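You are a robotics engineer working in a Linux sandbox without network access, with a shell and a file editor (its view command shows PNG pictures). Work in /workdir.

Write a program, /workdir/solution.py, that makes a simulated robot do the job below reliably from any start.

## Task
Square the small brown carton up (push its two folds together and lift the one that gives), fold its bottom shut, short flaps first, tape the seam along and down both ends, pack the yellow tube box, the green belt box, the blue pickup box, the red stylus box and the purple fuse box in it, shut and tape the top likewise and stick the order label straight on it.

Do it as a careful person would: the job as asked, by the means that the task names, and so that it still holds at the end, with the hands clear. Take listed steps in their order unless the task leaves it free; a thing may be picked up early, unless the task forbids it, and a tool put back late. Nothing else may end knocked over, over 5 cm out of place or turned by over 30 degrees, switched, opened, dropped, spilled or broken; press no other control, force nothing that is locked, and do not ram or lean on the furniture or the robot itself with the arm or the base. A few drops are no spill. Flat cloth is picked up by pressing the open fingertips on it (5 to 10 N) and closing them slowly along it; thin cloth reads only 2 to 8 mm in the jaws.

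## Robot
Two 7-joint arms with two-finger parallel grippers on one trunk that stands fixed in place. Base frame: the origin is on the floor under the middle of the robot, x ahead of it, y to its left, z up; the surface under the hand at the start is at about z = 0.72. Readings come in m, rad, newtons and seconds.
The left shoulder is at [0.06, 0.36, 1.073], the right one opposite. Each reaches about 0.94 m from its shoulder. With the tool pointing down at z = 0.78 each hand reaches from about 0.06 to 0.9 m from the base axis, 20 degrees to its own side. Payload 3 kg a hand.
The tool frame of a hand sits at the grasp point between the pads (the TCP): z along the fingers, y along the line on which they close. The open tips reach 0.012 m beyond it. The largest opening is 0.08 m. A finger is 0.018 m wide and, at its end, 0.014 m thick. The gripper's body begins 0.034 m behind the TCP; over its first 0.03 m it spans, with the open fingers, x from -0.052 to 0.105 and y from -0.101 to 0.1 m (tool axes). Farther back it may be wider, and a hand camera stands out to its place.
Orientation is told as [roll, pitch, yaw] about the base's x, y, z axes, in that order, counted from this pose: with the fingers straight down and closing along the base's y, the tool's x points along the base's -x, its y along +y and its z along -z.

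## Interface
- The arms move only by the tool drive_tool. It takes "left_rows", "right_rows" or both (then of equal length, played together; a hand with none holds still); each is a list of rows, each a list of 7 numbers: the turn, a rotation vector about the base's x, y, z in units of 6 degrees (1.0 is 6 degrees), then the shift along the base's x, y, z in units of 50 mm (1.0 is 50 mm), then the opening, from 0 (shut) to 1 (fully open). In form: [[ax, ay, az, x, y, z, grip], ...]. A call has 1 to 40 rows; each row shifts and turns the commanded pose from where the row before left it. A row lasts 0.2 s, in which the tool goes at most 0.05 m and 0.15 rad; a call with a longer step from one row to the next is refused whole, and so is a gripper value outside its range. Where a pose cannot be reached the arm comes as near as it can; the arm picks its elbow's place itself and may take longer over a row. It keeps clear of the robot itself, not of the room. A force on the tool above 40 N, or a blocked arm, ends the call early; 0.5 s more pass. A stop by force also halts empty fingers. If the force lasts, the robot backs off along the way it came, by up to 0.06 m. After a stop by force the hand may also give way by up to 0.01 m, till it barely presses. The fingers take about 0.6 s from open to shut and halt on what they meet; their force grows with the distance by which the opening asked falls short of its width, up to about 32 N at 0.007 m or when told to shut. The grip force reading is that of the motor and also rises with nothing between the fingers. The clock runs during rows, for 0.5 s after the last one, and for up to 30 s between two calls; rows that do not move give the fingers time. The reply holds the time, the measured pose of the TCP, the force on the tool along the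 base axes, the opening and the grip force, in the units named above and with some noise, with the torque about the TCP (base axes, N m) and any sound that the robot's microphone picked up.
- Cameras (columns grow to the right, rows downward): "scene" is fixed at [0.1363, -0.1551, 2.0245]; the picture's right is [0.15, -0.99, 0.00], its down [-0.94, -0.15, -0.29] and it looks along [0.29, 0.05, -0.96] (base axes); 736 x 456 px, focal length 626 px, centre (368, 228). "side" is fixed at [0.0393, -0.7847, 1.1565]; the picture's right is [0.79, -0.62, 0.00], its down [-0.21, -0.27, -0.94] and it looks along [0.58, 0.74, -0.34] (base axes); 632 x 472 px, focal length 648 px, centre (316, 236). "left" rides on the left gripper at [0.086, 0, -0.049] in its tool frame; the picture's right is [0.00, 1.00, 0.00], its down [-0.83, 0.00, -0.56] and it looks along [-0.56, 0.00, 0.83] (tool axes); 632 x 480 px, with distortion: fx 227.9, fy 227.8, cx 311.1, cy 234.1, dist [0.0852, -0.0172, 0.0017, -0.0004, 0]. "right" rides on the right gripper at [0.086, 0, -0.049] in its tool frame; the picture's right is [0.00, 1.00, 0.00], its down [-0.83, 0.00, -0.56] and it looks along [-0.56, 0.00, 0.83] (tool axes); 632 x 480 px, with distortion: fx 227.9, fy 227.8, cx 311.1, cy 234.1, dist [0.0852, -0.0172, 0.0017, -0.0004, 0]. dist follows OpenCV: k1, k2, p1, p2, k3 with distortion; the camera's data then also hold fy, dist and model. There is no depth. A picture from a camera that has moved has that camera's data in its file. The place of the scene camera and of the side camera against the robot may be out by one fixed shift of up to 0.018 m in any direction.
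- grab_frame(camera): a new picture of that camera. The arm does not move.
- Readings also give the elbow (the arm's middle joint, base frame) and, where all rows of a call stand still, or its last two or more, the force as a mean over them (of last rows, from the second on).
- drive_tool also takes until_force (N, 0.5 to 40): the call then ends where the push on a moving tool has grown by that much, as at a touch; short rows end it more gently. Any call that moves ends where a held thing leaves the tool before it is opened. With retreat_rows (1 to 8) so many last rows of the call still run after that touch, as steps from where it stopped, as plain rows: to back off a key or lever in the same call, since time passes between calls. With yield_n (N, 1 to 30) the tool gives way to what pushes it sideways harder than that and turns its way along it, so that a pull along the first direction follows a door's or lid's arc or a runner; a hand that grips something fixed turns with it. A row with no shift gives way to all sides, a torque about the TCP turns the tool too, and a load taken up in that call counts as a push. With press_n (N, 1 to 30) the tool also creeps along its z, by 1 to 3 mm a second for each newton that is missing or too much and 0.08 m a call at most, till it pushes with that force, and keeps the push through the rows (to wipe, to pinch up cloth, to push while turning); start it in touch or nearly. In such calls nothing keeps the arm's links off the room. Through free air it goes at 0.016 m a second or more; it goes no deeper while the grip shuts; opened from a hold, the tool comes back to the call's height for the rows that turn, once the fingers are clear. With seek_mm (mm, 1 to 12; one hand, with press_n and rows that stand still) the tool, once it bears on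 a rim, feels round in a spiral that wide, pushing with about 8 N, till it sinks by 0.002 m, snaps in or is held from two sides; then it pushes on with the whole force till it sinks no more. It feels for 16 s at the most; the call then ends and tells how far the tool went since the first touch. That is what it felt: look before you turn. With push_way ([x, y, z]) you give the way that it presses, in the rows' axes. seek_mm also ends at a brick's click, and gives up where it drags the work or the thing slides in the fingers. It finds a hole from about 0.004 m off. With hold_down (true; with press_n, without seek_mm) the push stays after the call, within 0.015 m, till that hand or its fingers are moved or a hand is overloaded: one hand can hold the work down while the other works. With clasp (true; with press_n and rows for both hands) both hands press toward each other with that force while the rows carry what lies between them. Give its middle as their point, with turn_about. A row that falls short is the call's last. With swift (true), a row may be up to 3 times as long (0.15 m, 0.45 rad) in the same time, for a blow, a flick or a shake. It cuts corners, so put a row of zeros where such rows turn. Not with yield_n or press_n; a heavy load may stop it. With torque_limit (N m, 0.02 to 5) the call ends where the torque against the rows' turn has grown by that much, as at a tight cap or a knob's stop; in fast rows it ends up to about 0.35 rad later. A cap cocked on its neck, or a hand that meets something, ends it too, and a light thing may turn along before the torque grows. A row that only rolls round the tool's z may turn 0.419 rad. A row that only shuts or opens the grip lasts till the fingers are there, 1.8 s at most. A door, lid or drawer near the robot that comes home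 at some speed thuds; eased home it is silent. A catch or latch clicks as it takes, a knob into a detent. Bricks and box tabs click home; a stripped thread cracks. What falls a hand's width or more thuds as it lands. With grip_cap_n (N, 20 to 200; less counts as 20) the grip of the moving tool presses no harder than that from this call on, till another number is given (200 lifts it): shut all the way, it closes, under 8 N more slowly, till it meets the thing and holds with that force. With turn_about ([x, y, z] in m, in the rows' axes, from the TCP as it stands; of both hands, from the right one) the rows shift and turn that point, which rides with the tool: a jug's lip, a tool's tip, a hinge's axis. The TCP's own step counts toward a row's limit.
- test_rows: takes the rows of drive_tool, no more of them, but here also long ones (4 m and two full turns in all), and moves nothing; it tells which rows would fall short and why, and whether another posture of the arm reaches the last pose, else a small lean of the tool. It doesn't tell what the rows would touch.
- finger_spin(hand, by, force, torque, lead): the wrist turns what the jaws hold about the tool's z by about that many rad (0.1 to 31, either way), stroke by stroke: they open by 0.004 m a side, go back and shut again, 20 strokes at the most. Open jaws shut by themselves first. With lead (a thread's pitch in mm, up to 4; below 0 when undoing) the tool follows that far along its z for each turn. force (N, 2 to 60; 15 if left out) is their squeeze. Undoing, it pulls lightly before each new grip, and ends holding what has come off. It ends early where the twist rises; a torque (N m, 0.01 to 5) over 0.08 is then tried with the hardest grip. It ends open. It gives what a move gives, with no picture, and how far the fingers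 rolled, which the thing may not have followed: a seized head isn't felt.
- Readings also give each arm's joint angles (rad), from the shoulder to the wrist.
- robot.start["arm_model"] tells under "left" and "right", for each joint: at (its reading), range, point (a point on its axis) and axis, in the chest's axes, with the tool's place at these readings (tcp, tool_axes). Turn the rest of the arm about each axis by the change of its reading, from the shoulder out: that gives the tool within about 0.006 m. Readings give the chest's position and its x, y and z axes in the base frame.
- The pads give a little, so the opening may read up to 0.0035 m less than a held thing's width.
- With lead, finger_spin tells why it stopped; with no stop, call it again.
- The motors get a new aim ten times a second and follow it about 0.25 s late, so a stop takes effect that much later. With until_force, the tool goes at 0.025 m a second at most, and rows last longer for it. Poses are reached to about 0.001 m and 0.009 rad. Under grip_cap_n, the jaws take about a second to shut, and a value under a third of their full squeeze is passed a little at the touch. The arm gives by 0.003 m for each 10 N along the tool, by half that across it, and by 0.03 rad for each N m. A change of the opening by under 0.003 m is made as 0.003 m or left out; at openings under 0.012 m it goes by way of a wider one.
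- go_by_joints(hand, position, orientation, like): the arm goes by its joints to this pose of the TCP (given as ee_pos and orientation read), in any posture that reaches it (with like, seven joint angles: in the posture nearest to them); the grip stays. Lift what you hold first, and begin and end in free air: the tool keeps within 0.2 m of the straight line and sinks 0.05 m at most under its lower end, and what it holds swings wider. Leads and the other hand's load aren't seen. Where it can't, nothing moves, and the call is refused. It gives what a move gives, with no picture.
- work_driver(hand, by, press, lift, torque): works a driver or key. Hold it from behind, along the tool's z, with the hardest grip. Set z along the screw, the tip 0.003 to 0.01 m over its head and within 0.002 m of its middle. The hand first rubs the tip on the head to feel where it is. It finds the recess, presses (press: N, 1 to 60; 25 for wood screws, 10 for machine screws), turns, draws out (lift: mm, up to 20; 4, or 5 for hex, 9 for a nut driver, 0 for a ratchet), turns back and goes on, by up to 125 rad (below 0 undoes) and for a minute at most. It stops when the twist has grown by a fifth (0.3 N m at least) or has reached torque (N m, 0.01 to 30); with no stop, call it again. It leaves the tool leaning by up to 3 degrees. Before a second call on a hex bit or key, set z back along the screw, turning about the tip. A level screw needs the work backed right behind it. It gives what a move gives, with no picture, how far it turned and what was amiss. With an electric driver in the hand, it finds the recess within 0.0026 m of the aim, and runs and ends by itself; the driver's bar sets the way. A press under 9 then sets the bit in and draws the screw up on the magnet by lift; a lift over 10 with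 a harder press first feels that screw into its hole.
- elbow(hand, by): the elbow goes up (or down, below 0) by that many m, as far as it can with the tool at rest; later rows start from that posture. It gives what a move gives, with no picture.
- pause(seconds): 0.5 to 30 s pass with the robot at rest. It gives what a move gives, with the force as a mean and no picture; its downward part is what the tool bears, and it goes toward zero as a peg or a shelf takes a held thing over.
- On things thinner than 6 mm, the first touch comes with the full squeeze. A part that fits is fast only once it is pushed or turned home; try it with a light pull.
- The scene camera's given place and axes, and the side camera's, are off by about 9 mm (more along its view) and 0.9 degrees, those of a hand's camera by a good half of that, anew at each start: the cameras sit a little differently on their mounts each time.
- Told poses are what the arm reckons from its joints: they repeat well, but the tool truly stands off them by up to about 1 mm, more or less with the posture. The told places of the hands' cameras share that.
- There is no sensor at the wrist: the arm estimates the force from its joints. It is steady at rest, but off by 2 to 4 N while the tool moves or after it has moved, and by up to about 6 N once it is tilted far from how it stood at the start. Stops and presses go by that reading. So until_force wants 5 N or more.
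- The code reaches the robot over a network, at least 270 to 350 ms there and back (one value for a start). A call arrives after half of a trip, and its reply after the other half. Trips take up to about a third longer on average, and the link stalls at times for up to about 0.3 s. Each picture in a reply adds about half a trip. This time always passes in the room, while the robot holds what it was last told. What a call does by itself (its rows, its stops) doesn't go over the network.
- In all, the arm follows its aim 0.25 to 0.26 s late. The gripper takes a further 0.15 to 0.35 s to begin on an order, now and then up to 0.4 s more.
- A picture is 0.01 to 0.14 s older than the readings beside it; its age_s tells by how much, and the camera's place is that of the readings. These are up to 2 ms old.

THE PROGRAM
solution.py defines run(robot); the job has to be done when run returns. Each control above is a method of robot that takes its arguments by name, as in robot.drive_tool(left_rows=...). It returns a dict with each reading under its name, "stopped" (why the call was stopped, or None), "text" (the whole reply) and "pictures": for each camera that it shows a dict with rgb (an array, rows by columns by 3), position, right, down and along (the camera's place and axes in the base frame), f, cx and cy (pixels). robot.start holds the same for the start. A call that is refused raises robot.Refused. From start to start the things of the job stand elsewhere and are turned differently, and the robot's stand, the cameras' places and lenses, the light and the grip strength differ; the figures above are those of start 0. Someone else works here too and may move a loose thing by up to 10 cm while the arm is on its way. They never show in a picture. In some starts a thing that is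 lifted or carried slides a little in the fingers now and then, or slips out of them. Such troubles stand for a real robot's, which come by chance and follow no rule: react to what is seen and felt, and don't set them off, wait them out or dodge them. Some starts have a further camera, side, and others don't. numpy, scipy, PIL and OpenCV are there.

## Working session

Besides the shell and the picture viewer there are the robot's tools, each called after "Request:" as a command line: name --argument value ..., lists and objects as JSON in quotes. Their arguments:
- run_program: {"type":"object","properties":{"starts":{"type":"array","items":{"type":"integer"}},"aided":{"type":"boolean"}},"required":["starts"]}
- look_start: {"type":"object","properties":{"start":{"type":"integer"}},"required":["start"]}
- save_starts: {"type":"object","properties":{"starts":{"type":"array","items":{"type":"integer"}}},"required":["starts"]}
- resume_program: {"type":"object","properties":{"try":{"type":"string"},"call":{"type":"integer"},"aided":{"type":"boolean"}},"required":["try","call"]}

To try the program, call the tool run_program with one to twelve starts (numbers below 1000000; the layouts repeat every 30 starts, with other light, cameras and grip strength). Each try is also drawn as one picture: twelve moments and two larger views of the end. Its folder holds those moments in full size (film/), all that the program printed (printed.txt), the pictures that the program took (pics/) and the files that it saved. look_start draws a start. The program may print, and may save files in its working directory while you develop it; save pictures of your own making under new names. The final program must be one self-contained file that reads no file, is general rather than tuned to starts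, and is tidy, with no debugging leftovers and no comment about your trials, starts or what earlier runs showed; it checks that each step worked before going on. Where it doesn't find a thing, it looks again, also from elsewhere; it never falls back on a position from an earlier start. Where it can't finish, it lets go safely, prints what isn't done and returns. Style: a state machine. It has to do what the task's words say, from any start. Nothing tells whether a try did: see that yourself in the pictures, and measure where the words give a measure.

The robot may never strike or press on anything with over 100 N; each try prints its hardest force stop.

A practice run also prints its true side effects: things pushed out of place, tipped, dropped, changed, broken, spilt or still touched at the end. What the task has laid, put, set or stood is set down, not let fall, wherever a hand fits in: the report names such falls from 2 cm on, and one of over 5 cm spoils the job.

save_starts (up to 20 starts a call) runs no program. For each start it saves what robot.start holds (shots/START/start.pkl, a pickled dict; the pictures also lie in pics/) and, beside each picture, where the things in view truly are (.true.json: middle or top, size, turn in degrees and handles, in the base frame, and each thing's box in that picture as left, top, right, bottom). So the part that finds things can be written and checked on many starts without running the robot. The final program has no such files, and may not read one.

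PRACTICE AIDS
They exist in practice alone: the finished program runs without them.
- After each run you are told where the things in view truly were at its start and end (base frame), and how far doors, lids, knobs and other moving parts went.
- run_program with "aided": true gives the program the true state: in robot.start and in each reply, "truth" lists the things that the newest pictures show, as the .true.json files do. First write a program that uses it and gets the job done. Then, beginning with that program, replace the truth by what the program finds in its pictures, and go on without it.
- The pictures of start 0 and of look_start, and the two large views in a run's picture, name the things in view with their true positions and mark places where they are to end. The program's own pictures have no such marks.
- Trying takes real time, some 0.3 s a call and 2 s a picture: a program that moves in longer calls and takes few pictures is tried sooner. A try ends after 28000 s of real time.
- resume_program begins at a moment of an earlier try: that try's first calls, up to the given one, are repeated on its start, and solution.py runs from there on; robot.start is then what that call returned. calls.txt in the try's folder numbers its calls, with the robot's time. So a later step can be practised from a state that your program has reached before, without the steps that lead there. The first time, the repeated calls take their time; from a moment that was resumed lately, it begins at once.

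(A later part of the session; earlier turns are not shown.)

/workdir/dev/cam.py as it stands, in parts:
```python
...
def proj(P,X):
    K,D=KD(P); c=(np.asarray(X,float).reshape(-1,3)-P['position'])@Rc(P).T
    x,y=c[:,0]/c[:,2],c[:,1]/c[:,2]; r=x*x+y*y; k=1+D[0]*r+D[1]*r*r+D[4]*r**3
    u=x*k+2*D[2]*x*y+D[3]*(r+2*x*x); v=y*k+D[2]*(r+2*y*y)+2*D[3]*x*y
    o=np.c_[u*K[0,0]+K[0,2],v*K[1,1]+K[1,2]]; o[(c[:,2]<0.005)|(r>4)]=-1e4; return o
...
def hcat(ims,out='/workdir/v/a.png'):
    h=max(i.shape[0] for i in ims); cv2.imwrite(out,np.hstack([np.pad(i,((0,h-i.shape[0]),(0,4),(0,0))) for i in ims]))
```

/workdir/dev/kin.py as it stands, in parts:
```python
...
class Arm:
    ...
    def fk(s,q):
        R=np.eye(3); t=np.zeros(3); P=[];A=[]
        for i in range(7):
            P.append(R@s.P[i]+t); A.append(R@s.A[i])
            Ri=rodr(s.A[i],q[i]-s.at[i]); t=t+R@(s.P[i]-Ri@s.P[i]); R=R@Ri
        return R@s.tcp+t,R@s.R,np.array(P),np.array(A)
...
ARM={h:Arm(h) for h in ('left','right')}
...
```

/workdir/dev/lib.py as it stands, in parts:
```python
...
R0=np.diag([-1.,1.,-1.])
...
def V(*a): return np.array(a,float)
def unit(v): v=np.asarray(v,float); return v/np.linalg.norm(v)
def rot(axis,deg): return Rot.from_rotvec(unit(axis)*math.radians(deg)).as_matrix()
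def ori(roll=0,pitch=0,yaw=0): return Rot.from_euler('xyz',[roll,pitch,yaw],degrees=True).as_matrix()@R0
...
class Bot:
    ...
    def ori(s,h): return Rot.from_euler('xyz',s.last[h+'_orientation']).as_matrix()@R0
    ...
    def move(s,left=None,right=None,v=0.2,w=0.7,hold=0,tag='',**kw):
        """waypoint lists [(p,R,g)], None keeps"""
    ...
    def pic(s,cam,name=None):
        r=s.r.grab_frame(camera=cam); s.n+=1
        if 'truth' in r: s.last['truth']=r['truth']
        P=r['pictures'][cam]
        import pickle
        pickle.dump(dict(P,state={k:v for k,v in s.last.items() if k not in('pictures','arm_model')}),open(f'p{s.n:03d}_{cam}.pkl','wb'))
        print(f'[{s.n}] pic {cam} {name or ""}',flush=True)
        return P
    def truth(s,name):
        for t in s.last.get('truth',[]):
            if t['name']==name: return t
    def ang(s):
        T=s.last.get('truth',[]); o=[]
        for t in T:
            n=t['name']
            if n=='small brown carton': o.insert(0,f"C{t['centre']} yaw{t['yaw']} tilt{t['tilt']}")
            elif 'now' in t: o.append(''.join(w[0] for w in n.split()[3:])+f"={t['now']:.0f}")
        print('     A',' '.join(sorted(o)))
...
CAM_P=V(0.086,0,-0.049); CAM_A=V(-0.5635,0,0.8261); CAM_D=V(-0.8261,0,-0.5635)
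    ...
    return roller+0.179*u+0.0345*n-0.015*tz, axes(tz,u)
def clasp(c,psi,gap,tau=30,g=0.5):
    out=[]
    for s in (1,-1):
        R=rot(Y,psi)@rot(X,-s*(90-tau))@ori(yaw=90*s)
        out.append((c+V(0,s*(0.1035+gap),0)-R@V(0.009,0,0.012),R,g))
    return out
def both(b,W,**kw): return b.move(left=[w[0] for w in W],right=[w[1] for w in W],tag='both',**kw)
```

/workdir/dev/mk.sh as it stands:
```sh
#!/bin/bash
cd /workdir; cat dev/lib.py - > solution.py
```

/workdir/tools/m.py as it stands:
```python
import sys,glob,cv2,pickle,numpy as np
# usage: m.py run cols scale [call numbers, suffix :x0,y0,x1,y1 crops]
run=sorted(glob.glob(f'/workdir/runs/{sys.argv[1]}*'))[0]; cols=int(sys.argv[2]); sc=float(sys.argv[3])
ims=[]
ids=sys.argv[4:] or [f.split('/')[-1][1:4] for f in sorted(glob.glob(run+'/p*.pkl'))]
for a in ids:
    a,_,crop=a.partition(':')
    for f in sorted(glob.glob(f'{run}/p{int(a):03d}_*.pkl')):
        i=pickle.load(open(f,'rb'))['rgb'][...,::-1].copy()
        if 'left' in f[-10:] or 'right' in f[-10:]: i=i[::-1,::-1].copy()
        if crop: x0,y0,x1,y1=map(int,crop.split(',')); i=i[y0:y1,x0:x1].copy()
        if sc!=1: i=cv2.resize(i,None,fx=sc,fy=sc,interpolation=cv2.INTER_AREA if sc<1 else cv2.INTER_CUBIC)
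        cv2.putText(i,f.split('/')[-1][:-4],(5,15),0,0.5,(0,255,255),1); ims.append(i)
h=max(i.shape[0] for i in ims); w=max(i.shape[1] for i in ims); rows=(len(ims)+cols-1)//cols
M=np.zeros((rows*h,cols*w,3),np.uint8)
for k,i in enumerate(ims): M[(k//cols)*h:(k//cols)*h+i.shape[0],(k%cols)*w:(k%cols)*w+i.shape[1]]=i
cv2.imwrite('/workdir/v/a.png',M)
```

Request:
resume_program --try "runs/018_start0" --call 14 --aided true

```text
start 0: the program ran to its end; ended at 42 s after 7 calls; force stops 1, the hardest at 43 N; side effects: none; picture: runs/021_start0/film.png
truly, at the start (base frame, m): small brown carton middle [0.528, -0.084, 0.732], turned -90.0 degrees; yellow tube box middle [0.679, 0.102, 0.747], turned -90.0 degrees; small brown carton inside top [0.491, -0.084, 0.801], turned -90.0 degrees; green belt box middle [0.599, 0.103, 0.741], turned -90.0 degrees; blue pickup box middle [0.514, 0.148, 0.747], turned -90.0 degrees; red stylus box middle [0.513, 0.068, 0.743], turned -90.0 degrees; purple fuse box middle [0.434, 0.104, 0.741], turned -90.0 degrees; order label middle [0.614, -0.41, 0.805], turned -90.0 degrees; small brown carton back wall middle [0.527, -0.219, 0.74], turned to 178.0 degrees (shut 90.0, open 0.0); small brown carton back top flap middle [0.604, -0.22, 0.74], turned to 0.0 degrees (shut 90.0, open 0.0); small brown carton right wall middle [0.527, -0.252, 0.734], turned to 2.0 degrees (shut 90.0, open 0.0); small brown carton right top flap middle [0.6, -0.252, 0.734], turned to -0.0 degrees (shut 90.0, open 0.0); packing job board middle [0.552, -0.202, 0.725], turned -90.0 degrees; small brown carton back bottom flap middle [0.449, -0.219, 0.74], turned to 0.0 degrees (shut 90.0, open 0.0); small brown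 carton right bottom flap middle [0.453, -0.251, 0.734], turned to -0.0 degrees (shut 90.0, open 0.0); label feeder middle [0.652, -0.41, 0.767], turned -90.0 degrees
truly, at the end (base frame, m): small brown carton middle [0.507, -0.144, 0.732], turned -90.0 degrees; yellow tube box middle [0.679, 0.102, 0.747], turned -90.0 degrees; small brown carton inside top [0.47, -0.144, 0.801], turned -90.0 degrees; green belt box middle [0.599, 0.103, 0.741], turned -90.0 degrees; blue pickup box middle [0.514, 0.148, 0.747], turned -90.0 degrees; red stylus box middle [0.513, 0.068, 0.743], turned -90.0 degrees; purple fuse box middle [0.434, 0.104, 0.741], turned -90.0 degrees; order label middle [0.614, -0.411, 0.805], turned -90.0 degrees; small brown carton left wall middle [0.507, -0.05, 0.801], turned to 83.2 degrees (shut 90.0, open 0.0); small brown carton right wall middle [0.507, -0.253, 0.801], turned to 83.2 degrees (shut 90.0, open 0.0); small brown carton left bottom flap middle [0.434, -0.05, 0.801], turned to 0.0 degrees (shut 90.0, open 0.0); small brown carton right bottom flap middle [0.433, -0.253, 0.8], turned to 0.3 degrees (shut 90.0, open 0.0); small brown carton back wall middle [0.507, -0.159, 0.87], turned to 96.8 degrees (shut 90.0, open 0.0); small brown carton left top flap middle [0.581, -0.05, 0.801], turned to 0.0 degrees (shut 90.0, open 0.0); small brown carton right top flap middle [0.581, -0.254, 0.8], turned to 0.0 degrees (shut 90.0, open 0.0); small brown carton back bottom flap middle [0.43, -0.159, 0.87], turned to 0.0 degrees (shut 90.0, open 0.0)
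truly, parts that move: small brown carton back wall turns from 90 (shut) to 0 (open) degrees: 178 at the start, 96.8 to 178 on the way, 96.8 at the end; small brown carton back top flap turns from 90 (shut) to 0 (open) degrees: 0 at the start, 0 to 0 on the way, 0 at the end; small brown carton right wall turns from 90 (shut) to 0 (open) degrees: 2 at the start, 2 to 83.2 on the way, 83.2 at the end; small brown carton right top flap turns from 90 (shut) to 0 (open) degrees: -0 at the start, -0 to -0 on the way, 0 at the end; small brown carton back bottom flap turns from 90 (shut) to 0 (open) degrees: 0 at the start, 0 to 0 on the way, 0 at the end; small brown carton right bottom flap turns from 90 (shut) to 0 (open) degrees: -0 at the start, -0 to 0.3 on the way, 0.3 at the end; small brown carton left wall turns from 90 (shut) to 0 (open) degrees: 83.2 at the start, 77.3 to 83.2 on the way, 83.2 at the end; small brown carton left bottom flap turns from 90 (shut) to 0 (open) degrees: 0 at the start, 0 to 0 on the way, 0 at the end
[1] right right rows=6 real=6.3 t=29.4 stop=None 
     r p=[0.4992, -0.3304, 0.9597] e=[-0.8 -0.4 -0.3] er=[ 0.2  0.  -0.2] F=[0.3, 2.5, 0.5] T=[-0.32, -0.01, -0.06] w=0.04 gf=0.1 q=[0.093, -0.218, -0.04, 2.709, 0.546, 0.442, 0.37]
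[2] both left+right rows=16 real=13.6 t=33.4 stop=None 
     l p=[0.5282, -0.071, 0.8083] e=[ 0.2  2.6 -1.2] er=[0.3 0.1 0. ] F=[0.9, 3.9, -0.1] T=[-0.17, 0.27, 0.2] w=0.04 gf=0.0 q=[0.206, 0.693, 0.449, 2.04, 2.286, 0.625, -0.525]
     r p=[0.5274, -0.3047, 0.8091] e=[-0.6 -2.3 -0.4] er=[-0.1  0.1 -0.4] F=[-0.5, -0.9, -0.1] T=[0.0, -0.08, -0.21] w=0.04 gf=0.0 q=[0.005, 0.48, -0.209, 2.393, 1.611, 1.216, -0.372]
[3] pic side 
     A C[0.525, -0.182, 0.744] yaw-86.0 tilt7 bw=103 lbf=0 ltf=0 lw=77 rbf=0 rtf=-0 rw=77
[4] both left+right rows=18 real=25.3 t=37.4 stop=stopped in row 14 (right hand): the force on the tool passed its limit at 43 N (the readings are from after the stop); the commanded pose is now the measured one ['stopped in row 14 (right hand): the force on the tool passed its limit at 43 N (the readings are from after the stop); the commanded pose is now the measured one']
     l p=[0.504, -0.0356, 0.8705] e=[ 3.5  2.  29.5] er=[  0.3 -16.6   0.5] F=[1.7, 2.9, -0.3] T=[-0.31, -0.01, 0.18] w=0.0399 gf=0.2 q=[0.016, 0.59, 0.496, 2.07, 1.271, 0.948, 1.384]
     r p=[0.5104, -0.2721, 0.8818] e=[ 9.9 -5.7 40.8] er=[  0.1 -17.9  -1. ] F=[0.7, 2.4, -2.5] T=[0.03, 0.08, 0.27] w=0.04 gf=0.2 q=[0.096, 0.435, -0.269, 2.192, 1.037, 1.52, 1.134]
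[5] pic side 
     A C[0.506, -0.144, 0.737] yaw-90.0 tilt3 btf=0 bw=98 lbf=0 ltf=0 lw=82 rbf=0 rtf=0 rw=82
[6] both left+right rows=15 real=21.0 t=41.7 stop=None 
     l p=[0.5001, 0.0256, 0.9604] e=[-1.9 -0.8  1.2] er=[-0.2 -0.7 -0.1] F=[0.9, 0.2, -1.3] T=[-0.21, -0.01, 0.18] w=0.04 gf=0.0 q=[-0.075, 0.157, 0.548, 2.36, 1.541, 0.817, 0.754]
     r p=[0.5016, -0.3305, 0.9608] e=[-0.4 -0.1  1.6] er=[-0.  -0.1  0.1] F=[-0.1, 4.5, -2.5] T=[0.2, -0.2, 0.0] w=0.04 gf=0.0 q=[0.026, 0.086, -0.316, 2.409, 1.047, 1.339, 0.63]
[7] pic side 
     A C[0.507, -0.144, 0.732] yaw-90.0 tilt0 bbf=0 bw=97 lbf=0 ltf=0 lw=83 rbf=0 rtf=0 rw=83
```

```bash
cd /workdir; python3 tools/m.py 021 3 0.9
```

```text
(no output)
```

View /workdir/v/a.png

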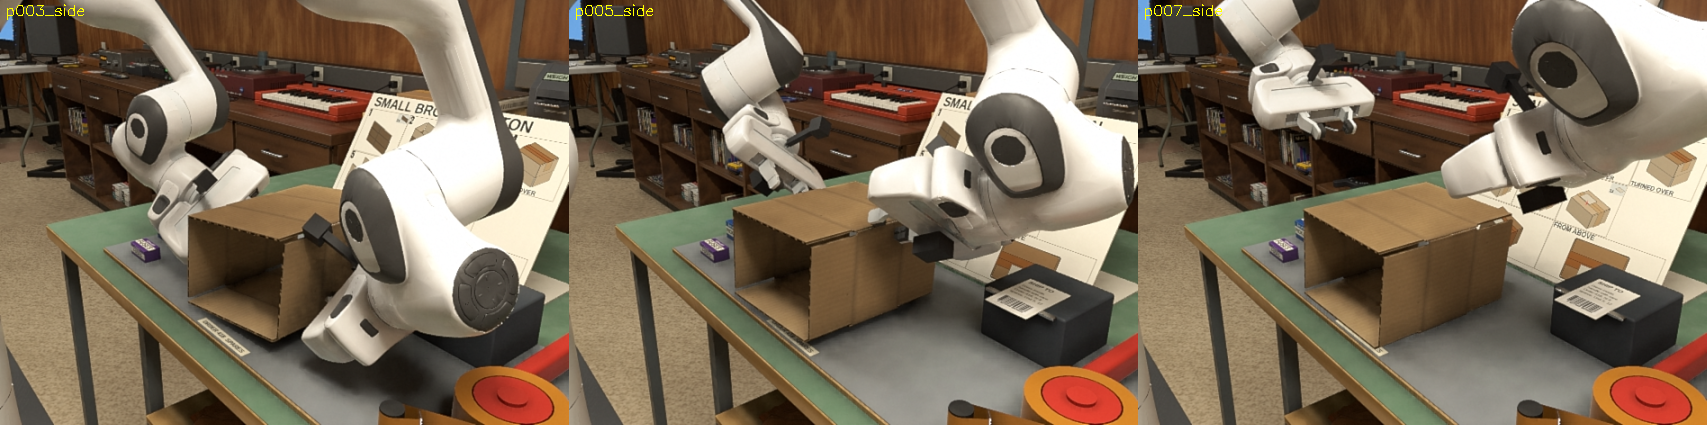

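```bash
cd /workdir; cat > dev/body.py <<'E'
from kin import *
import itertools
def boxpts(c,h,R=np.eye(3),n=0.012):
    g=[np.linspace(-a,a,max(2,int(2*a/n)+1)) for a in h]; P=np.array(list(itertools.product(*g)))
    e=(np.abs(np.abs(P)-h)<1e-9).sum(1); return P[e>=1]@R.T+c, e[e>=1]
def cyl(c,a,r,L,n=0.012):
    a=unit(a); u=unit(np.cross(a,[0.3,0.5,0.8])); v=np.cross(a,u)
    return np.array([c+a*s+r*(u*math.cos(t)+v*math.sin(t)) for s in np.linspace(-L/2,L/2,max(2,int(L/n)+1)) for t in np.linspace(0,6.283,int(6.283*r/n)+1)])
CR=np.column_stack([-CAM_D,Y,CAM_A]); 
PARTS={'body':(V(0,0,-0.067),V(0.028,0.102,0.033),np.eye(3)),'block':(V(-0.041,0,-0.06),V(0.011,0.02,0.024),np.eye(3)),
 'cam':(CAM_P-CAM_A*0.013,V(0.012,0.014,0.012),CR),'stalk':(V(0.06,0,-0.085),V(0.04,0.005,0.005),rot(Y,-38))}
HAND={k:boxpts(*v) for k,v in PARTS.items()}
def parts(h,p,R,g,q=None,edges=False):
    o={k:(P[e>=2] if edges else P)@R.T+p for k,(P,e) in HAND.items()}
    o['fing']=np.vstack([boxpts(V(0,s*(0.04*g+0.007),-0.011),V(0.009,0.007,0.023))[0] for s in(1,-1)])@R.T+p
    o['l7']=cyl(V(0,0,-0.128),Z,0.044,0.055,0.02 if edges else 0.012)@R.T+p
    o['l6']=cyl(V(0,0,-0.21),Z,0.046,0.11,0.03 if edges else 0.012)@R.T+p
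    if q is not None:
        _,_,P,A=ARM[h].fk(q); c=P[5]+A[5]*np.dot(p-P[5],A[5])
        o['j6']=cyl(c,A[5],0.055,0.12,0.03 if edges else 0.015)
        o['l5']=cyl(c-A[4]*0.17*np.sign(np.dot(A[4],c-P[3])),A[4],0.06,0.34,0.03)
    return o
def sdbox(P,c,h,R=np.eye(3)):
    d=np.abs((P-c)@R)-h; return np.linalg.norm(np.maximum(d,0),axis=1)+np.minimum(d.max(1),0)
E
cat > /tmp/r.py <<'E'
from body import *; from cam import *
ims=[]
for run,n,box in (('021',7,(300,0,632,260)),('021',5,(130,60,632,320)),('015',6,(250,100,560,360))):
    P=pk(run,n); S=P['state']; im=cv2.resize(P['rgb'][...,::-1],None,fx=2,fy=2,interpolation=cv2.INTER_CUBIC)
    for h in('left','right'):
        R=Rot.from_euler('xyz',S[h+'_orientation']).as_matrix()@R0
        for k,Q in parts(h,np.array(S[h+'_ee_pos']),R,S[h+'_gripper_width']/0.08,S[h+'_joint angles'],True).items():
            for u,v in proj(P,Q): cv2.circle(im,(int(2*u),int(2*v)),1,{'block':(0,0,255),'cam':(0,255,255),'stalk':(0,255,0)}.get(k,(255,0,0)),-1)
    ims.append(im[2*box[1]:2*box[3],2*box[0]:2*box[2]])
hcat([np.vstack([np.pad(ims[0],((0,0),(0,340),(0,0))),ims[1]]),ims[2]])
E
./k /tmp/r.py
```

```text
(no output)
```

View /workdir/v/a.png

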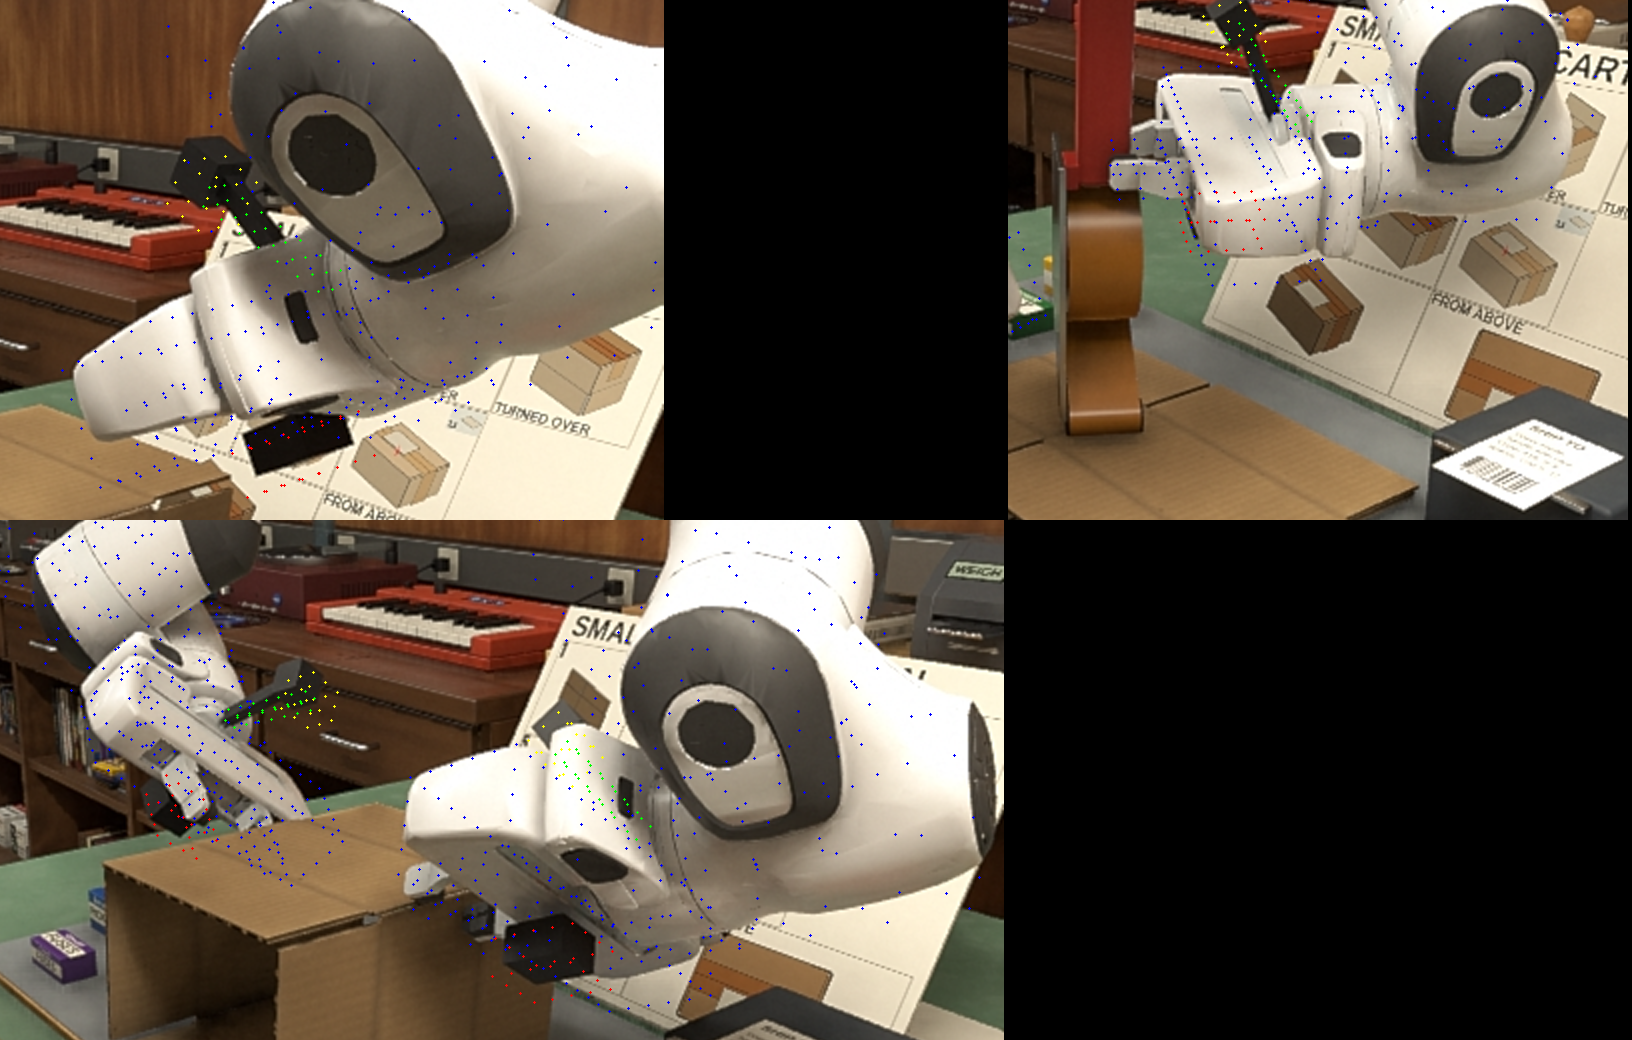

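```bash
cd /workdir; python3 - <<'E'
s=open('dev/body.py').read()
s=s.replace("PARTS={'body':(V(0,0,-0.067),V(0.028,0.102,0.033),np.eye(3)),'block':(V(-0.041,0,-0.06),V(0.011,0.02,0.024),np.eye(3)),",
"PARTS={'body':(V(0,0,-0.05),V(0.021,0.101,0.016),np.eye(3)),'body2':(V(0,0,-0.084),V(0.029,0.102,0.018),np.eye(3)),'grip':(V(0,0,-0.122),V(0.04,0.088,0.017),np.eye(3)),'block':(V(-0.041,0,-0.062),V(0.011,0.02,0.024),np.eye(3)),")
s+='''
def world(B):
    B=V(B[0],B[1],0); I=np.eye(3)
    return {'board':(B+V(0,0,0.72),V(0.165,0.39,0.01),I),'table':(B+V(0.2,0,0.70),V(0.41,0.6,0.02),I),
      'feeder':(B+V(0.101,-0.208,0.7675),V(0.059,0.06,0.0375),I),'label':(B+V(0.063,-0.208,0.805),V(0.045,0.03,0.001),I),
      'boxesL':(B+V(0,0.33,0.75),V(0.17,0.085,0.02),I),'boxesB':(B+V(0.16,0.1,0.75),V(0.06,0.24,0.02),I),
      'gun':(B+V(0,-0.335,0.759),V(0.154,0.063,0.029),I),
      'leaflet':(B+V(0.273,0,0.852),V(0.003,0.21,0.16),rot(Y,35))}
def clear(h,p,R,g,obs,q=None,skip=()):
    o=[]
    for k,P in parts(h,p,R,g,q).items():
        for n,b in obs.items():
            if (k,n) not in skip: o.append((sdbox(P,*b).min(),k,n))
    return sorted(o)
def fmt(o,n=2): return ' '.join('%s/%s %.0f'%(k,m,d*1000) for d,k,m in o[:n])
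'''
open('dev/body.py','w').write(s)
E
cat > /tmp/r.py <<'E'
from body import *
B=(0.552,-0.202); O=world(B)
for tau in (25,35):
  for name,c,psis in (('lying',V(0.51,-0.188,0.815),(-55,-45,-35,-25,25,35,45)),('stand',V(0.485,-0.14,0.858),(-65,-55,-45,35,45,55,65)),('up',V(0.485,-0.14,0.80),(-35,-25,25,35,45))):
    for psi in psis:
        print(tau,name,psi,' | '.join(fmt(clear(h,*w,O)) for h,w in zip(('left','right'),clasp(c,psi,0,tau,0.2))))
E
./k /tmp/r.py; grep -h '"carton leaflet"' -r shots/*/pics/000_scene.true.json | python3 -c "
import sys,json
for l in list(sys.stdin)[:2]:
    print([t for t in json.loads(l)['things'] if 'leaf' in t['name'] or 'board' in t['name']])"
```

```text
25 lying -55 grip/boxesL -16 body/board -2 | body/board -2 body2/board 1
25 lying -45 grip/boxesL -9 body/board 8 | body/board 8 body2/board 12
25 lying -35 grip/boxesL 1 body2/boxesL 8 | body/board 21 grip/gun 25
25 lying -25 grip/boxesL 12 body2/boxesL 16 | grip/gun 26 block/label 31
25 lying 25 grip/boxesL 12 body2/boxesL 16 | body2/feeder -16 body/feeder -15
25 lying 35 grip/boxesL 1 body2/boxesL 8 | body2/feeder -18 body/feeder -13
25 lying 45 grip/boxesL -9 body/board 8 | body2/feeder -25 grip/feeder -14
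25 stand -65 body2/boxesL -5 body/boxesL -1 | body/board 33 body2/board 35
25 stand -55 body2/boxesL 4 body/boxesL 9 | body/board 41 body2/board 44
25 stand -45 body2/boxesL 15 body/boxesL 19 | body/board 51 body2/board 55
25 stand 35 body2/boxesL 28 body/boxesL 31 | grip/label 13 body2/label 18
25 stand 45 body2/boxesL 15 body/boxesL 19 | grip/label 9 body2/feeder 13
25 stand 55 body2/boxesL 4 body/boxesL 9 | grip/label 5 body2/feeder 9
25 stand 65 body2/boxesL -5 body/boxesL -1 | grip/label 2 grip/feeder 7
25 up -35 body2/boxesL -17 grip/boxesL -16 | body/board 6 body2/board 10
25 up -25 body2/boxesL -8 body/boxesL -4 | body/board 20 body2/board 26
25 up 25 body2/boxesL -8 body/boxesL -4 | body2/feeder -0 grip/label 2
25 up 35 body2/boxesL -17 grip/boxesL -16 | grip/feeder 0 grip/label 1
25 up 45 grip/boxesL -20 body2/boxesL -19 | grip/feeder -10 body/board -7
35 lying -55 grip/boxesL -6 body/board 3 | body/board 3 body2/board 9
35 lying -45 grip/boxesL 4 body2/boxesL 12 | body/board 15 body2/board 22
35 lying -35 grip/boxesL 17 body2/boxesL 19 | body/board 29 block/label 34
35 lying -25 grip/boxesL 32 body2/boxesL 35 | block/label 35 body/board 44
35 lying 25 grip/boxesL 32 body2/boxesL 35 | body/feeder -14 body2/feeder -14
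35 lying 35 grip/boxesL 17 body2/boxesL 19 | body2/feeder -19 body/feeder -15
35 lying 45 grip/boxesL 4 body2/boxesL 12 | body2/feeder -22 grip/feeder -13
35 stand -65 body2/boxesL 1 body/boxesL 5 | body/board 37 body2/board 41
35 stand -55 body2/boxesL 12 body/boxesL 16 | body/board 46 body2/board 52
35 stand -45 body2/boxesL 25 body/boxesL 27 | body/board 58 body2/board 65
35 stand 35 body/boxesL 40 body2/boxesL 41 | body2/feeder 19 grip/label 27
35 stand 45 body2/boxesL 25 body/boxesL 27 | body2/feeder 14 grip/label 16
35 stand 55 body2/boxesL 12 body/boxesL 16 | grip/label 5 body2/feeder 9
35 stand 65 body2/boxesL 1 body/boxesL 5 | grip/label 1 grip/feeder 7
35 up -35 body2/boxesL -6 body/boxesL -2 | body/board 14 body2/board 23
35 up -25 body2/boxesL -1 block/boxesL 4 | body/board 29 body/table 39
35 up 25 body2/boxesL -1 block/boxesL 4 | grip/label -1 body2/feeder -0
35 up 35 body2/boxesL -9 body/boxesL -2 | body2/feeder -0 grip/label -0
35 up 45 body2/boxesL -18 grip/boxesL -13 | grip/feeder -9 body/board -0
[{'name': 'packing job board', 'centre': [0.51, -0.1, 0.725], 'size': [0.78, 0.33, 0.01], 'yaw': -90.0, 'tilt': 0, 'foot_top_z': [0.72, 0.73], 'box': [108, 196, 517, 390]}, {'name': 'carton leaflet', 'centre': [0.783, -0.1, 0.853], 'size': [0.42, 0.193, 0.265], 'yaw': -90.0, 'tilt': 0, 'foot_top_z': [0.72, 0.985], 'box': [168, 371, 447, 456]}]
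[{'name': 'packing job board', 'centre': [0.61, -0.1, 0.725], 'size': [0.78, 0.33, 0.01], 'yaw': -90.0, 'tilt': 0, 'foot_top_z': [0.72, 0.73], 'box': [276, 132, 618, 281]}, {'name': 'carton leaflet', 'centre': [0.883, -0.1, 0.853], 'size': [0.42, 0.193, 0.265], 'yaw': -90.0, 'tilt': 0, 'foot_top_z': [0.72, 0.985], 'box': [336, 0, 547, 137]}]
```

```bash
cd /workdir; sed -i 's/def clasp(c,psi,gap,tau=30,g=0.5)/def clasp(c,psi,gap,tau=30,g=0.2)/' dev/lib.py; dev/mk.sh <<'E'
def run(robot):
    b=Bot(robot); b.g['left']=0; b.g['right']=1
    c=V(0.51,-0.189,0.815)
    b.move(right=[(V(0.5,-0.33,0.96),ori(roll=20,yaw=-45),0.2)],tag='right')
    both(b,[clasp(c+V(0,0,0.07),-42,0.03),clasp(c+V(0,0,0.01),-42,0.015),clasp(c,-42,0.006),clasp(c,-42,-0.007)],v=[0.2,0.15,0.08,0.03],hold=1); b.pic('side'); b.ang()
    e=V(0.485,-0.14,0.858)
    both(b,[clasp(V(0.505,-0.17,0.88),-32,-0.007),clasp(V(0.49,-0.14,0.905),5,-0.007),clasp(e+V(0,0,0.02),48,-0.007),clasp(e+V(0,0,0.001),48,-0.007)],v=[0.15,0.15,0.15,0.04],hold=1); b.pic('side'); b.ang()
    both(b,[clasp(e,48,0.006),clasp(e+V(0,0,0.01),45,0.03),clasp(e+V(0,0,0.14),0,0.06)],v=[0.04,0.1,0.2]); b.pic('side'); b.ang()
E
```

```text
(no output)
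```

Request:
resume_program --try "runs/018_start0" --call 14 --aided true

```text
start 0: the program ran to its end; ended at 42 s after 7 calls; force stops 0; side effects: none; picture: runs/022_start0/film.png
truly, at the start (base frame, m): small brown carton middle [0.528, -0.084, 0.732], turned -90.0 degrees; yellow tube box middle [0.679, 0.102, 0.747], turned -90.0 degrees; small brown carton inside top [0.491, -0.084, 0.801], turned -90.0 degrees; green belt box middle [0.599, 0.103, 0.741], turned -90.0 degrees; blue pickup box middle [0.514, 0.148, 0.747], turned -90.0 degrees; red stylus box middle [0.513, 0.068, 0.743], turned -90.0 degrees; purple fuse box middle [0.434, 0.104, 0.741], turned -90.0 degrees; order label middle [0.614, -0.41, 0.805], turned -90.0 degrees; small brown carton back wall middle [0.527, -0.219, 0.74], turned to 178.0 degrees (shut 90.0, open 0.0); small brown carton back top flap middle [0.604, -0.22, 0.74], turned to 0.0 degrees (shut 90.0, open 0.0); small brown carton right wall middle [0.527, -0.252, 0.734], turned to 2.0 degrees (shut 90.0, open 0.0); small brown carton right top flap middle [0.6, -0.252, 0.734], turned to -0.0 degrees (shut 90.0, open 0.0); packing job board middle [0.552, -0.202, 0.725], turned -90.0 degrees; small brown carton back bottom flap middle [0.449, -0.219, 0.74], turned to 0.0 degrees (shut 90.0, open 0.0); small brown carton right bottom flap middle [0.453, -0.251, 0.734], turned to -0.0 degrees (shut 90.0, open 0.0); label feeder middle [0.652, -0.41, 0.767], turned -90.0 degrees
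truly, at the end (base frame, m): small brown carton middle [0.481, -0.104, 0.732], turned -82.0 degrees; yellow tube box middle [0.679, 0.102, 0.747], turned -90.0 degrees; small brown carton inside top [0.444, -0.109, 0.801], turned -82.0 degrees; green belt box middle [0.599, 0.103, 0.741], turned -90.0 degrees; blue pickup box middle [0.514, 0.148, 0.747], turned -90.0 degrees; red stylus box middle [0.513, 0.068, 0.743], turned -90.0 degrees; purple fuse box middle [0.434, 0.104, 0.741], turned -90.0 degrees; order label middle [0.614, -0.41, 0.805], turned -90.0 degrees; small brown carton left wall middle [0.47, -0.027, 0.797], turned to 68.7 degrees (shut 90.0, open 0.0); small brown carton left top flap middle [0.543, -0.016, 0.797], turned to -0.6 degrees (shut 90.0, open 0.0); small brown carton back wall middle [0.488, -0.152, 0.861], turned to 111.3 degrees (shut 90.0, open 0.0); small brown carton back bottom flap middle [0.411, -0.163, 0.861], turned to 0.0 degrees (shut 90.0, open 0.0); small brown carton right wall middle [0.499, -0.228, 0.796], turned to 68.7 degrees (shut 90.0, open 0.0); small brown carton right bottom flap middle [0.426, -0.238, 0.796], turned to 1.3 degrees (shut 90.0, open 0.0); small brown carton left bottom flap middle [0.397, -0.038, 0.797], turned to 0.0 degrees (shut 90.0, open 0.0); small brown carton back top flap middle [0.565, -0.141, 0.861], turned to 0.0 degrees (shut 90.0, open 0.0)
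truly, parts that move: small brown carton back wall turns from 90 (shut) to 0 (open) degrees: 178 at the start, 96.8 to 178 on the way, 111.3 at the end; small brown carton back top flap turns from 90 (shut) to 0 (open) degrees: 0 at the start, 0 to 0 on the way, 0 at the end; small brown carton right wall turns from 90 (shut) to 0 (open) degrees: 2 at the start, 2 to 83.2 on the way, 68.7 at the end; small brown carton right top flap turns from 90 (shut) to 0 (open) degrees: -0 at the start, -0 to -0 on the way, -0 at the end; small brown carton back bottom flap turns from 90 (shut) to 0 (open) degrees: 0 at the start, 0 to 0 on the way, 0 at the end; small brown carton right bottom flap turns from 90 (shut) to 0 (open) degrees: -0 at the start, -0 to 2 on the way, 1.3 at the end; small brown carton left wall turns from 90 (shut) to 0 (open) degrees: 83.2 at the start, 56.5 to 83.2 on the way, 68.7 at the end; small brown carton left bottom flap turns from 90 (shut) to 0 (open) degrees: 0 at the start, 0 to 0 on the way, 0 at the end
[1] right right rows=6 real=6.3 t=29.4 stop=None 
     r p=[0.4997, -0.3296, 0.9604] e=[-0.3  0.4  0.4] er=[ 0.2  0.  -0.4] F=[0.4, 2.4, 0.8] T=[-0.32, -0.02, -0.04] w=0.0159 gf=0.1
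[2] both left+right rows=15 real=17.4 t=33.2 stop=None 
     l p=[0.5117, -0.0725, 0.8123] e=[ 0.5  5.1 -1.4] er=[ 0.2  0.1 -0.1] F=[0.1, 11.3, 0.4] T=[-0.16, 0.2, 0.19] w=0.016 gf=0.0
     r p=[0.5109, -0.3066, 0.8145] e=[-0.3 -6.2  0.8] er=[-0.1  0.2 -0.5] F=[-0.5, -7.5, 0.5] T=[0.03, 0.02, -0.3] w=0.0159 gf=0.0
[3] pic side 
     A C[0.531, -0.181, 0.743] yaw-86.0 tilt6 bbf=0 bw=102 lbf=0 ltf=0 lw=78 rbf=2 rtf=-0 rw=78
[4] both left+right rows=18 real=34.9 t=38.1 stop=None 
     l p=[0.485, -0.0272, 0.8606] e=[1.3 1.4 2.8] er=[-0.2 -0.2  0.1] F=[-2.0, 4.6, 9.9] T=[-0.16, -0.2, 0.42] w=0.0148 gf=0.1
     r p=[0.4835, -0.2561, 0.8585] e=[-0.2 -4.7  0.7] er=[-0.1  0.4  0.3] F=[-0.2, -4.1, 1.3] T=[0.15, -0.08, 0.62] w=0.0163 gf=0.3
[5] pic side 
     A C[0.48, -0.101, 0.755] yaw-83.0 tilt12 bbf=0 bw=124 lbf=0 ltf=-1 lw=56 rbf=1 rtf=-0 rw=56
[6] both left+right rows=10 real=14.8 t=41.5 stop=None 
     l p=[0.486, 0.0383, 0.9962] e=[ 1.  -0.1 -0. ] er=[0.2 0.  0.2] F=[0.4, -0.2, -1.2] T=[-0.25, -0.13, 0.16] w=0.016 gf=0.0
     r p=[0.4852, -0.3192, 0.9959] e=[ 0.2 -0.8 -0.3] er=[-0.3 -0.2 -0. ] F=[0.7, 4.1, -1.4] T=[-0.02, -0.06, 0.11] w=0.0159 gf=0.0
[7] pic side 
     A C[0.481, -0.104, 0.732] yaw-82.0 tilt0 bbf=0 btf=0 bw=111 lbf=0 ltf=-1 lw=69 rbf=1 rw=69
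```

```bash
cd /workdir; python3 tools/m.py 022 3 0.9
```

```text
(no output)
```

View /workdir/v/a.png

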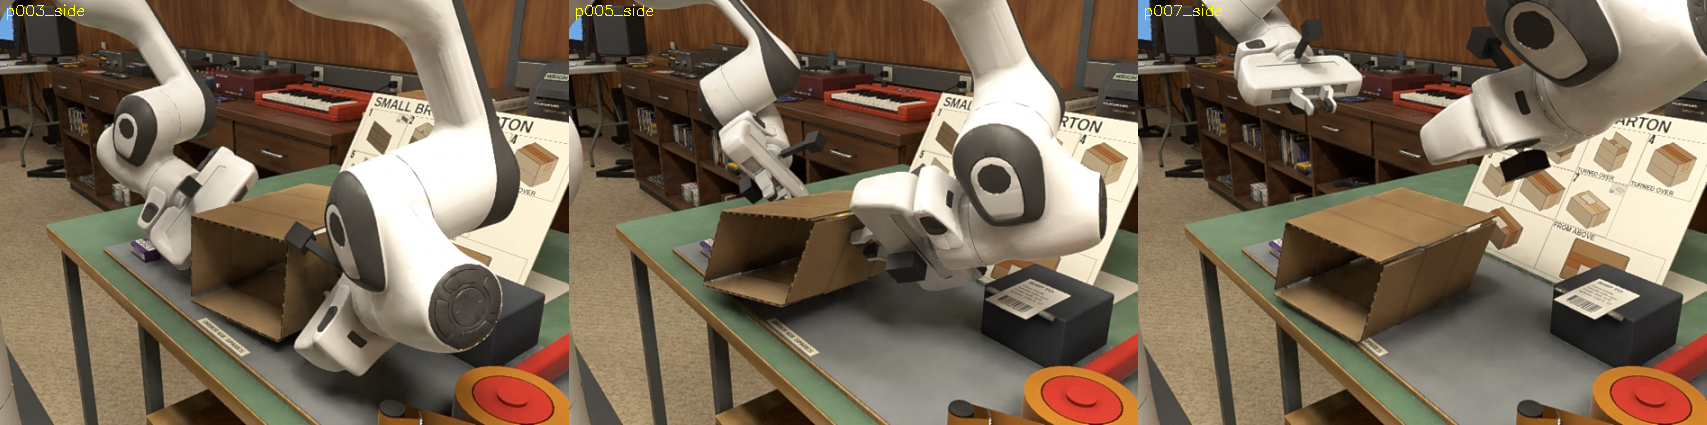

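```bash
cd /workdir; python3 tools/m.py 022 2 2.2 3:120,130,480,440 5:120,130,480,440; cat > /tmp/r.py <<'E'
from body import *; from cam import *
P=pk('022',3); S=P['state']
for t in S['truth']:
    if 'carton' in t['name']: print(t['name'],t.get('centre'),t.get('axis'),t.get('pivot'))
E
./k /tmp/r.py
```

```text
small brown carton [0.531, -0.181, 0.743] None None
small brown carton inside None None None
small brown carton left wall [0.523, -0.087, 0.801] [-1.0, -0.07, -0.01] [0.524, -0.095, 0.868]
small brown carton right wall [0.538, -0.289, 0.823] [-1.0, -0.07, -0.01] [0.538, -0.28, 0.756]
small brown carton right bottom flap [0.465, -0.293, 0.823] [0.0, 0.1, -0.99] [0.499, -0.292, 0.823]
small brown carton left bottom flap [0.45, -0.092, 0.801] [0.0, -0.1, 0.99] [0.484, -0.09, 0.801]
small brown carton left top flap [0.597, -0.081, 0.802] [0.0, 0.1, -0.99] [0.563, -0.084, 0.802]
small brown carton right top flap [0.612, -0.283, 0.823] [0.0, -0.1, 0.99] [0.577, -0.286, 0.823]
small brown carton back wall [0.531, -0.194, 0.881] [-1.0, -0.07, -0.01] [0.538, -0.294, 0.89]
small brown carton back bottom flap [0.453, -0.2, 0.881] [0.07, -0.99, 0.11] [0.488, -0.198, 0.881]
```

View /workdir/v/a.png

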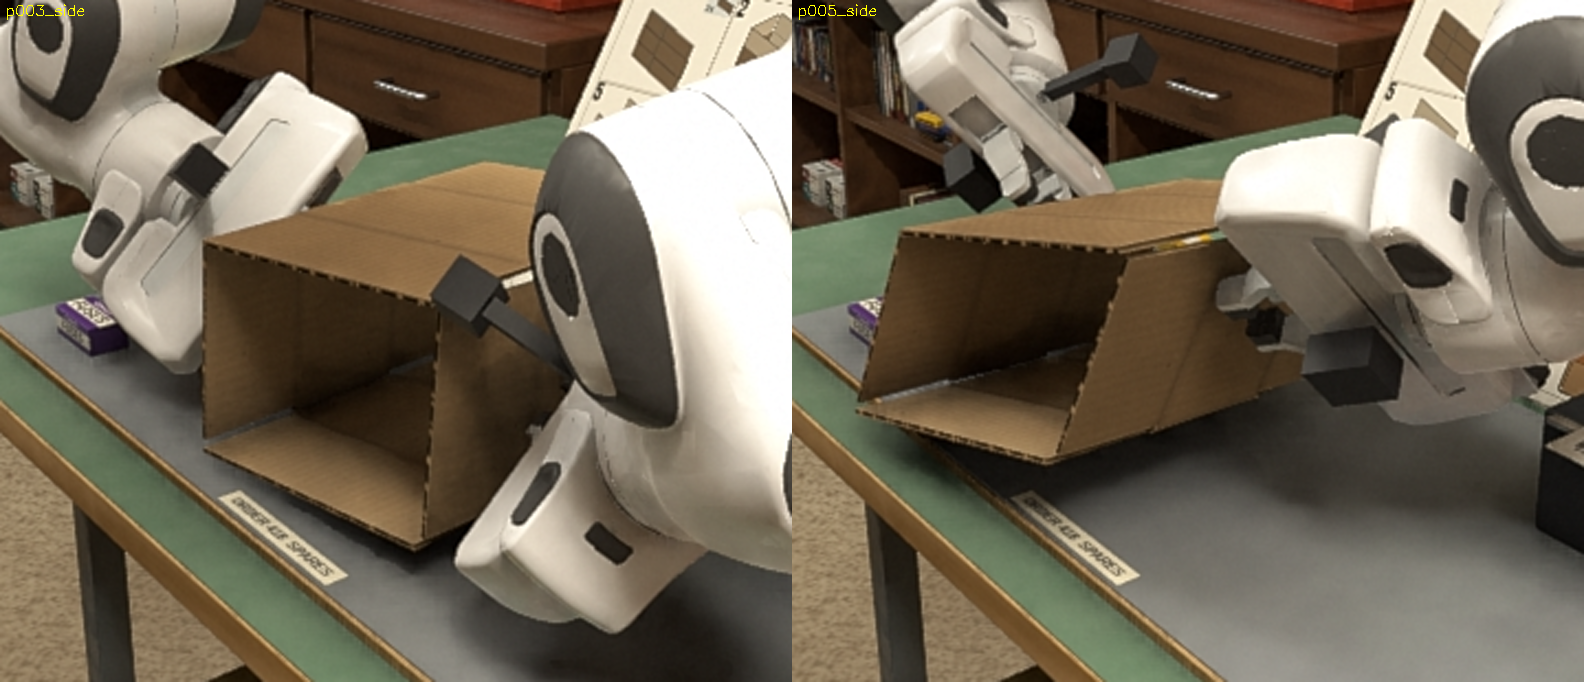

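```bash
cd /workdir; dev/mk.sh <<'E'
def run(robot):
    b=Bot(robot); print(time.time())
    c=V(*b.truth('small brown carton')['centre']); c[2]=0.74
    def tip(p,R,t,g): return (p-R@t,R,g)
    Rl=rot(X,-35)@ori(yaw=90); tl=V(-0.009,0,0.012); L=c+V(0,0.07,0)
    for k,(R,t,g) in enumerate([(ori(),V(0,0,0.012),0),(rot(X,30)@ori(yaw=-90),V(-0.009,0,0.012),0),(ori(roll=25),V(0,-0.014,0.012),0)]):
        p=c+V(0,-0.17,0.002)
        W=[tip(p+V(0,0,0.04),R,t,g),tip(p+V(0,0,0.008),R,t,g),tip(p-V(0,0,0.006),R,t,g)]
        if k==0: b.move(right=W,left=[tip(L+V(0,0,0.04),Rl,tl,0),tip(L+V(0,0,0.008),Rl,tl,0),tip(L-V(0,0,0.012),Rl,tl,0)],v=[0.22,0.15,0.03],tag='both',hold=1)
        else: b.move(right=W,v=[0.22,0.15,0.03],tag='right',hold=1)
        b.move(right=[tip(p+V(0,0.02,-0.006),R,t,g)],v=0.04,tag='right')
        b.move(right=[tip(p+V(0,-0.005,-0.006),R,t,g)],v=0.04,tag='right')
    b.ang(); print(time.time())
E
```

```text
(no output)
```

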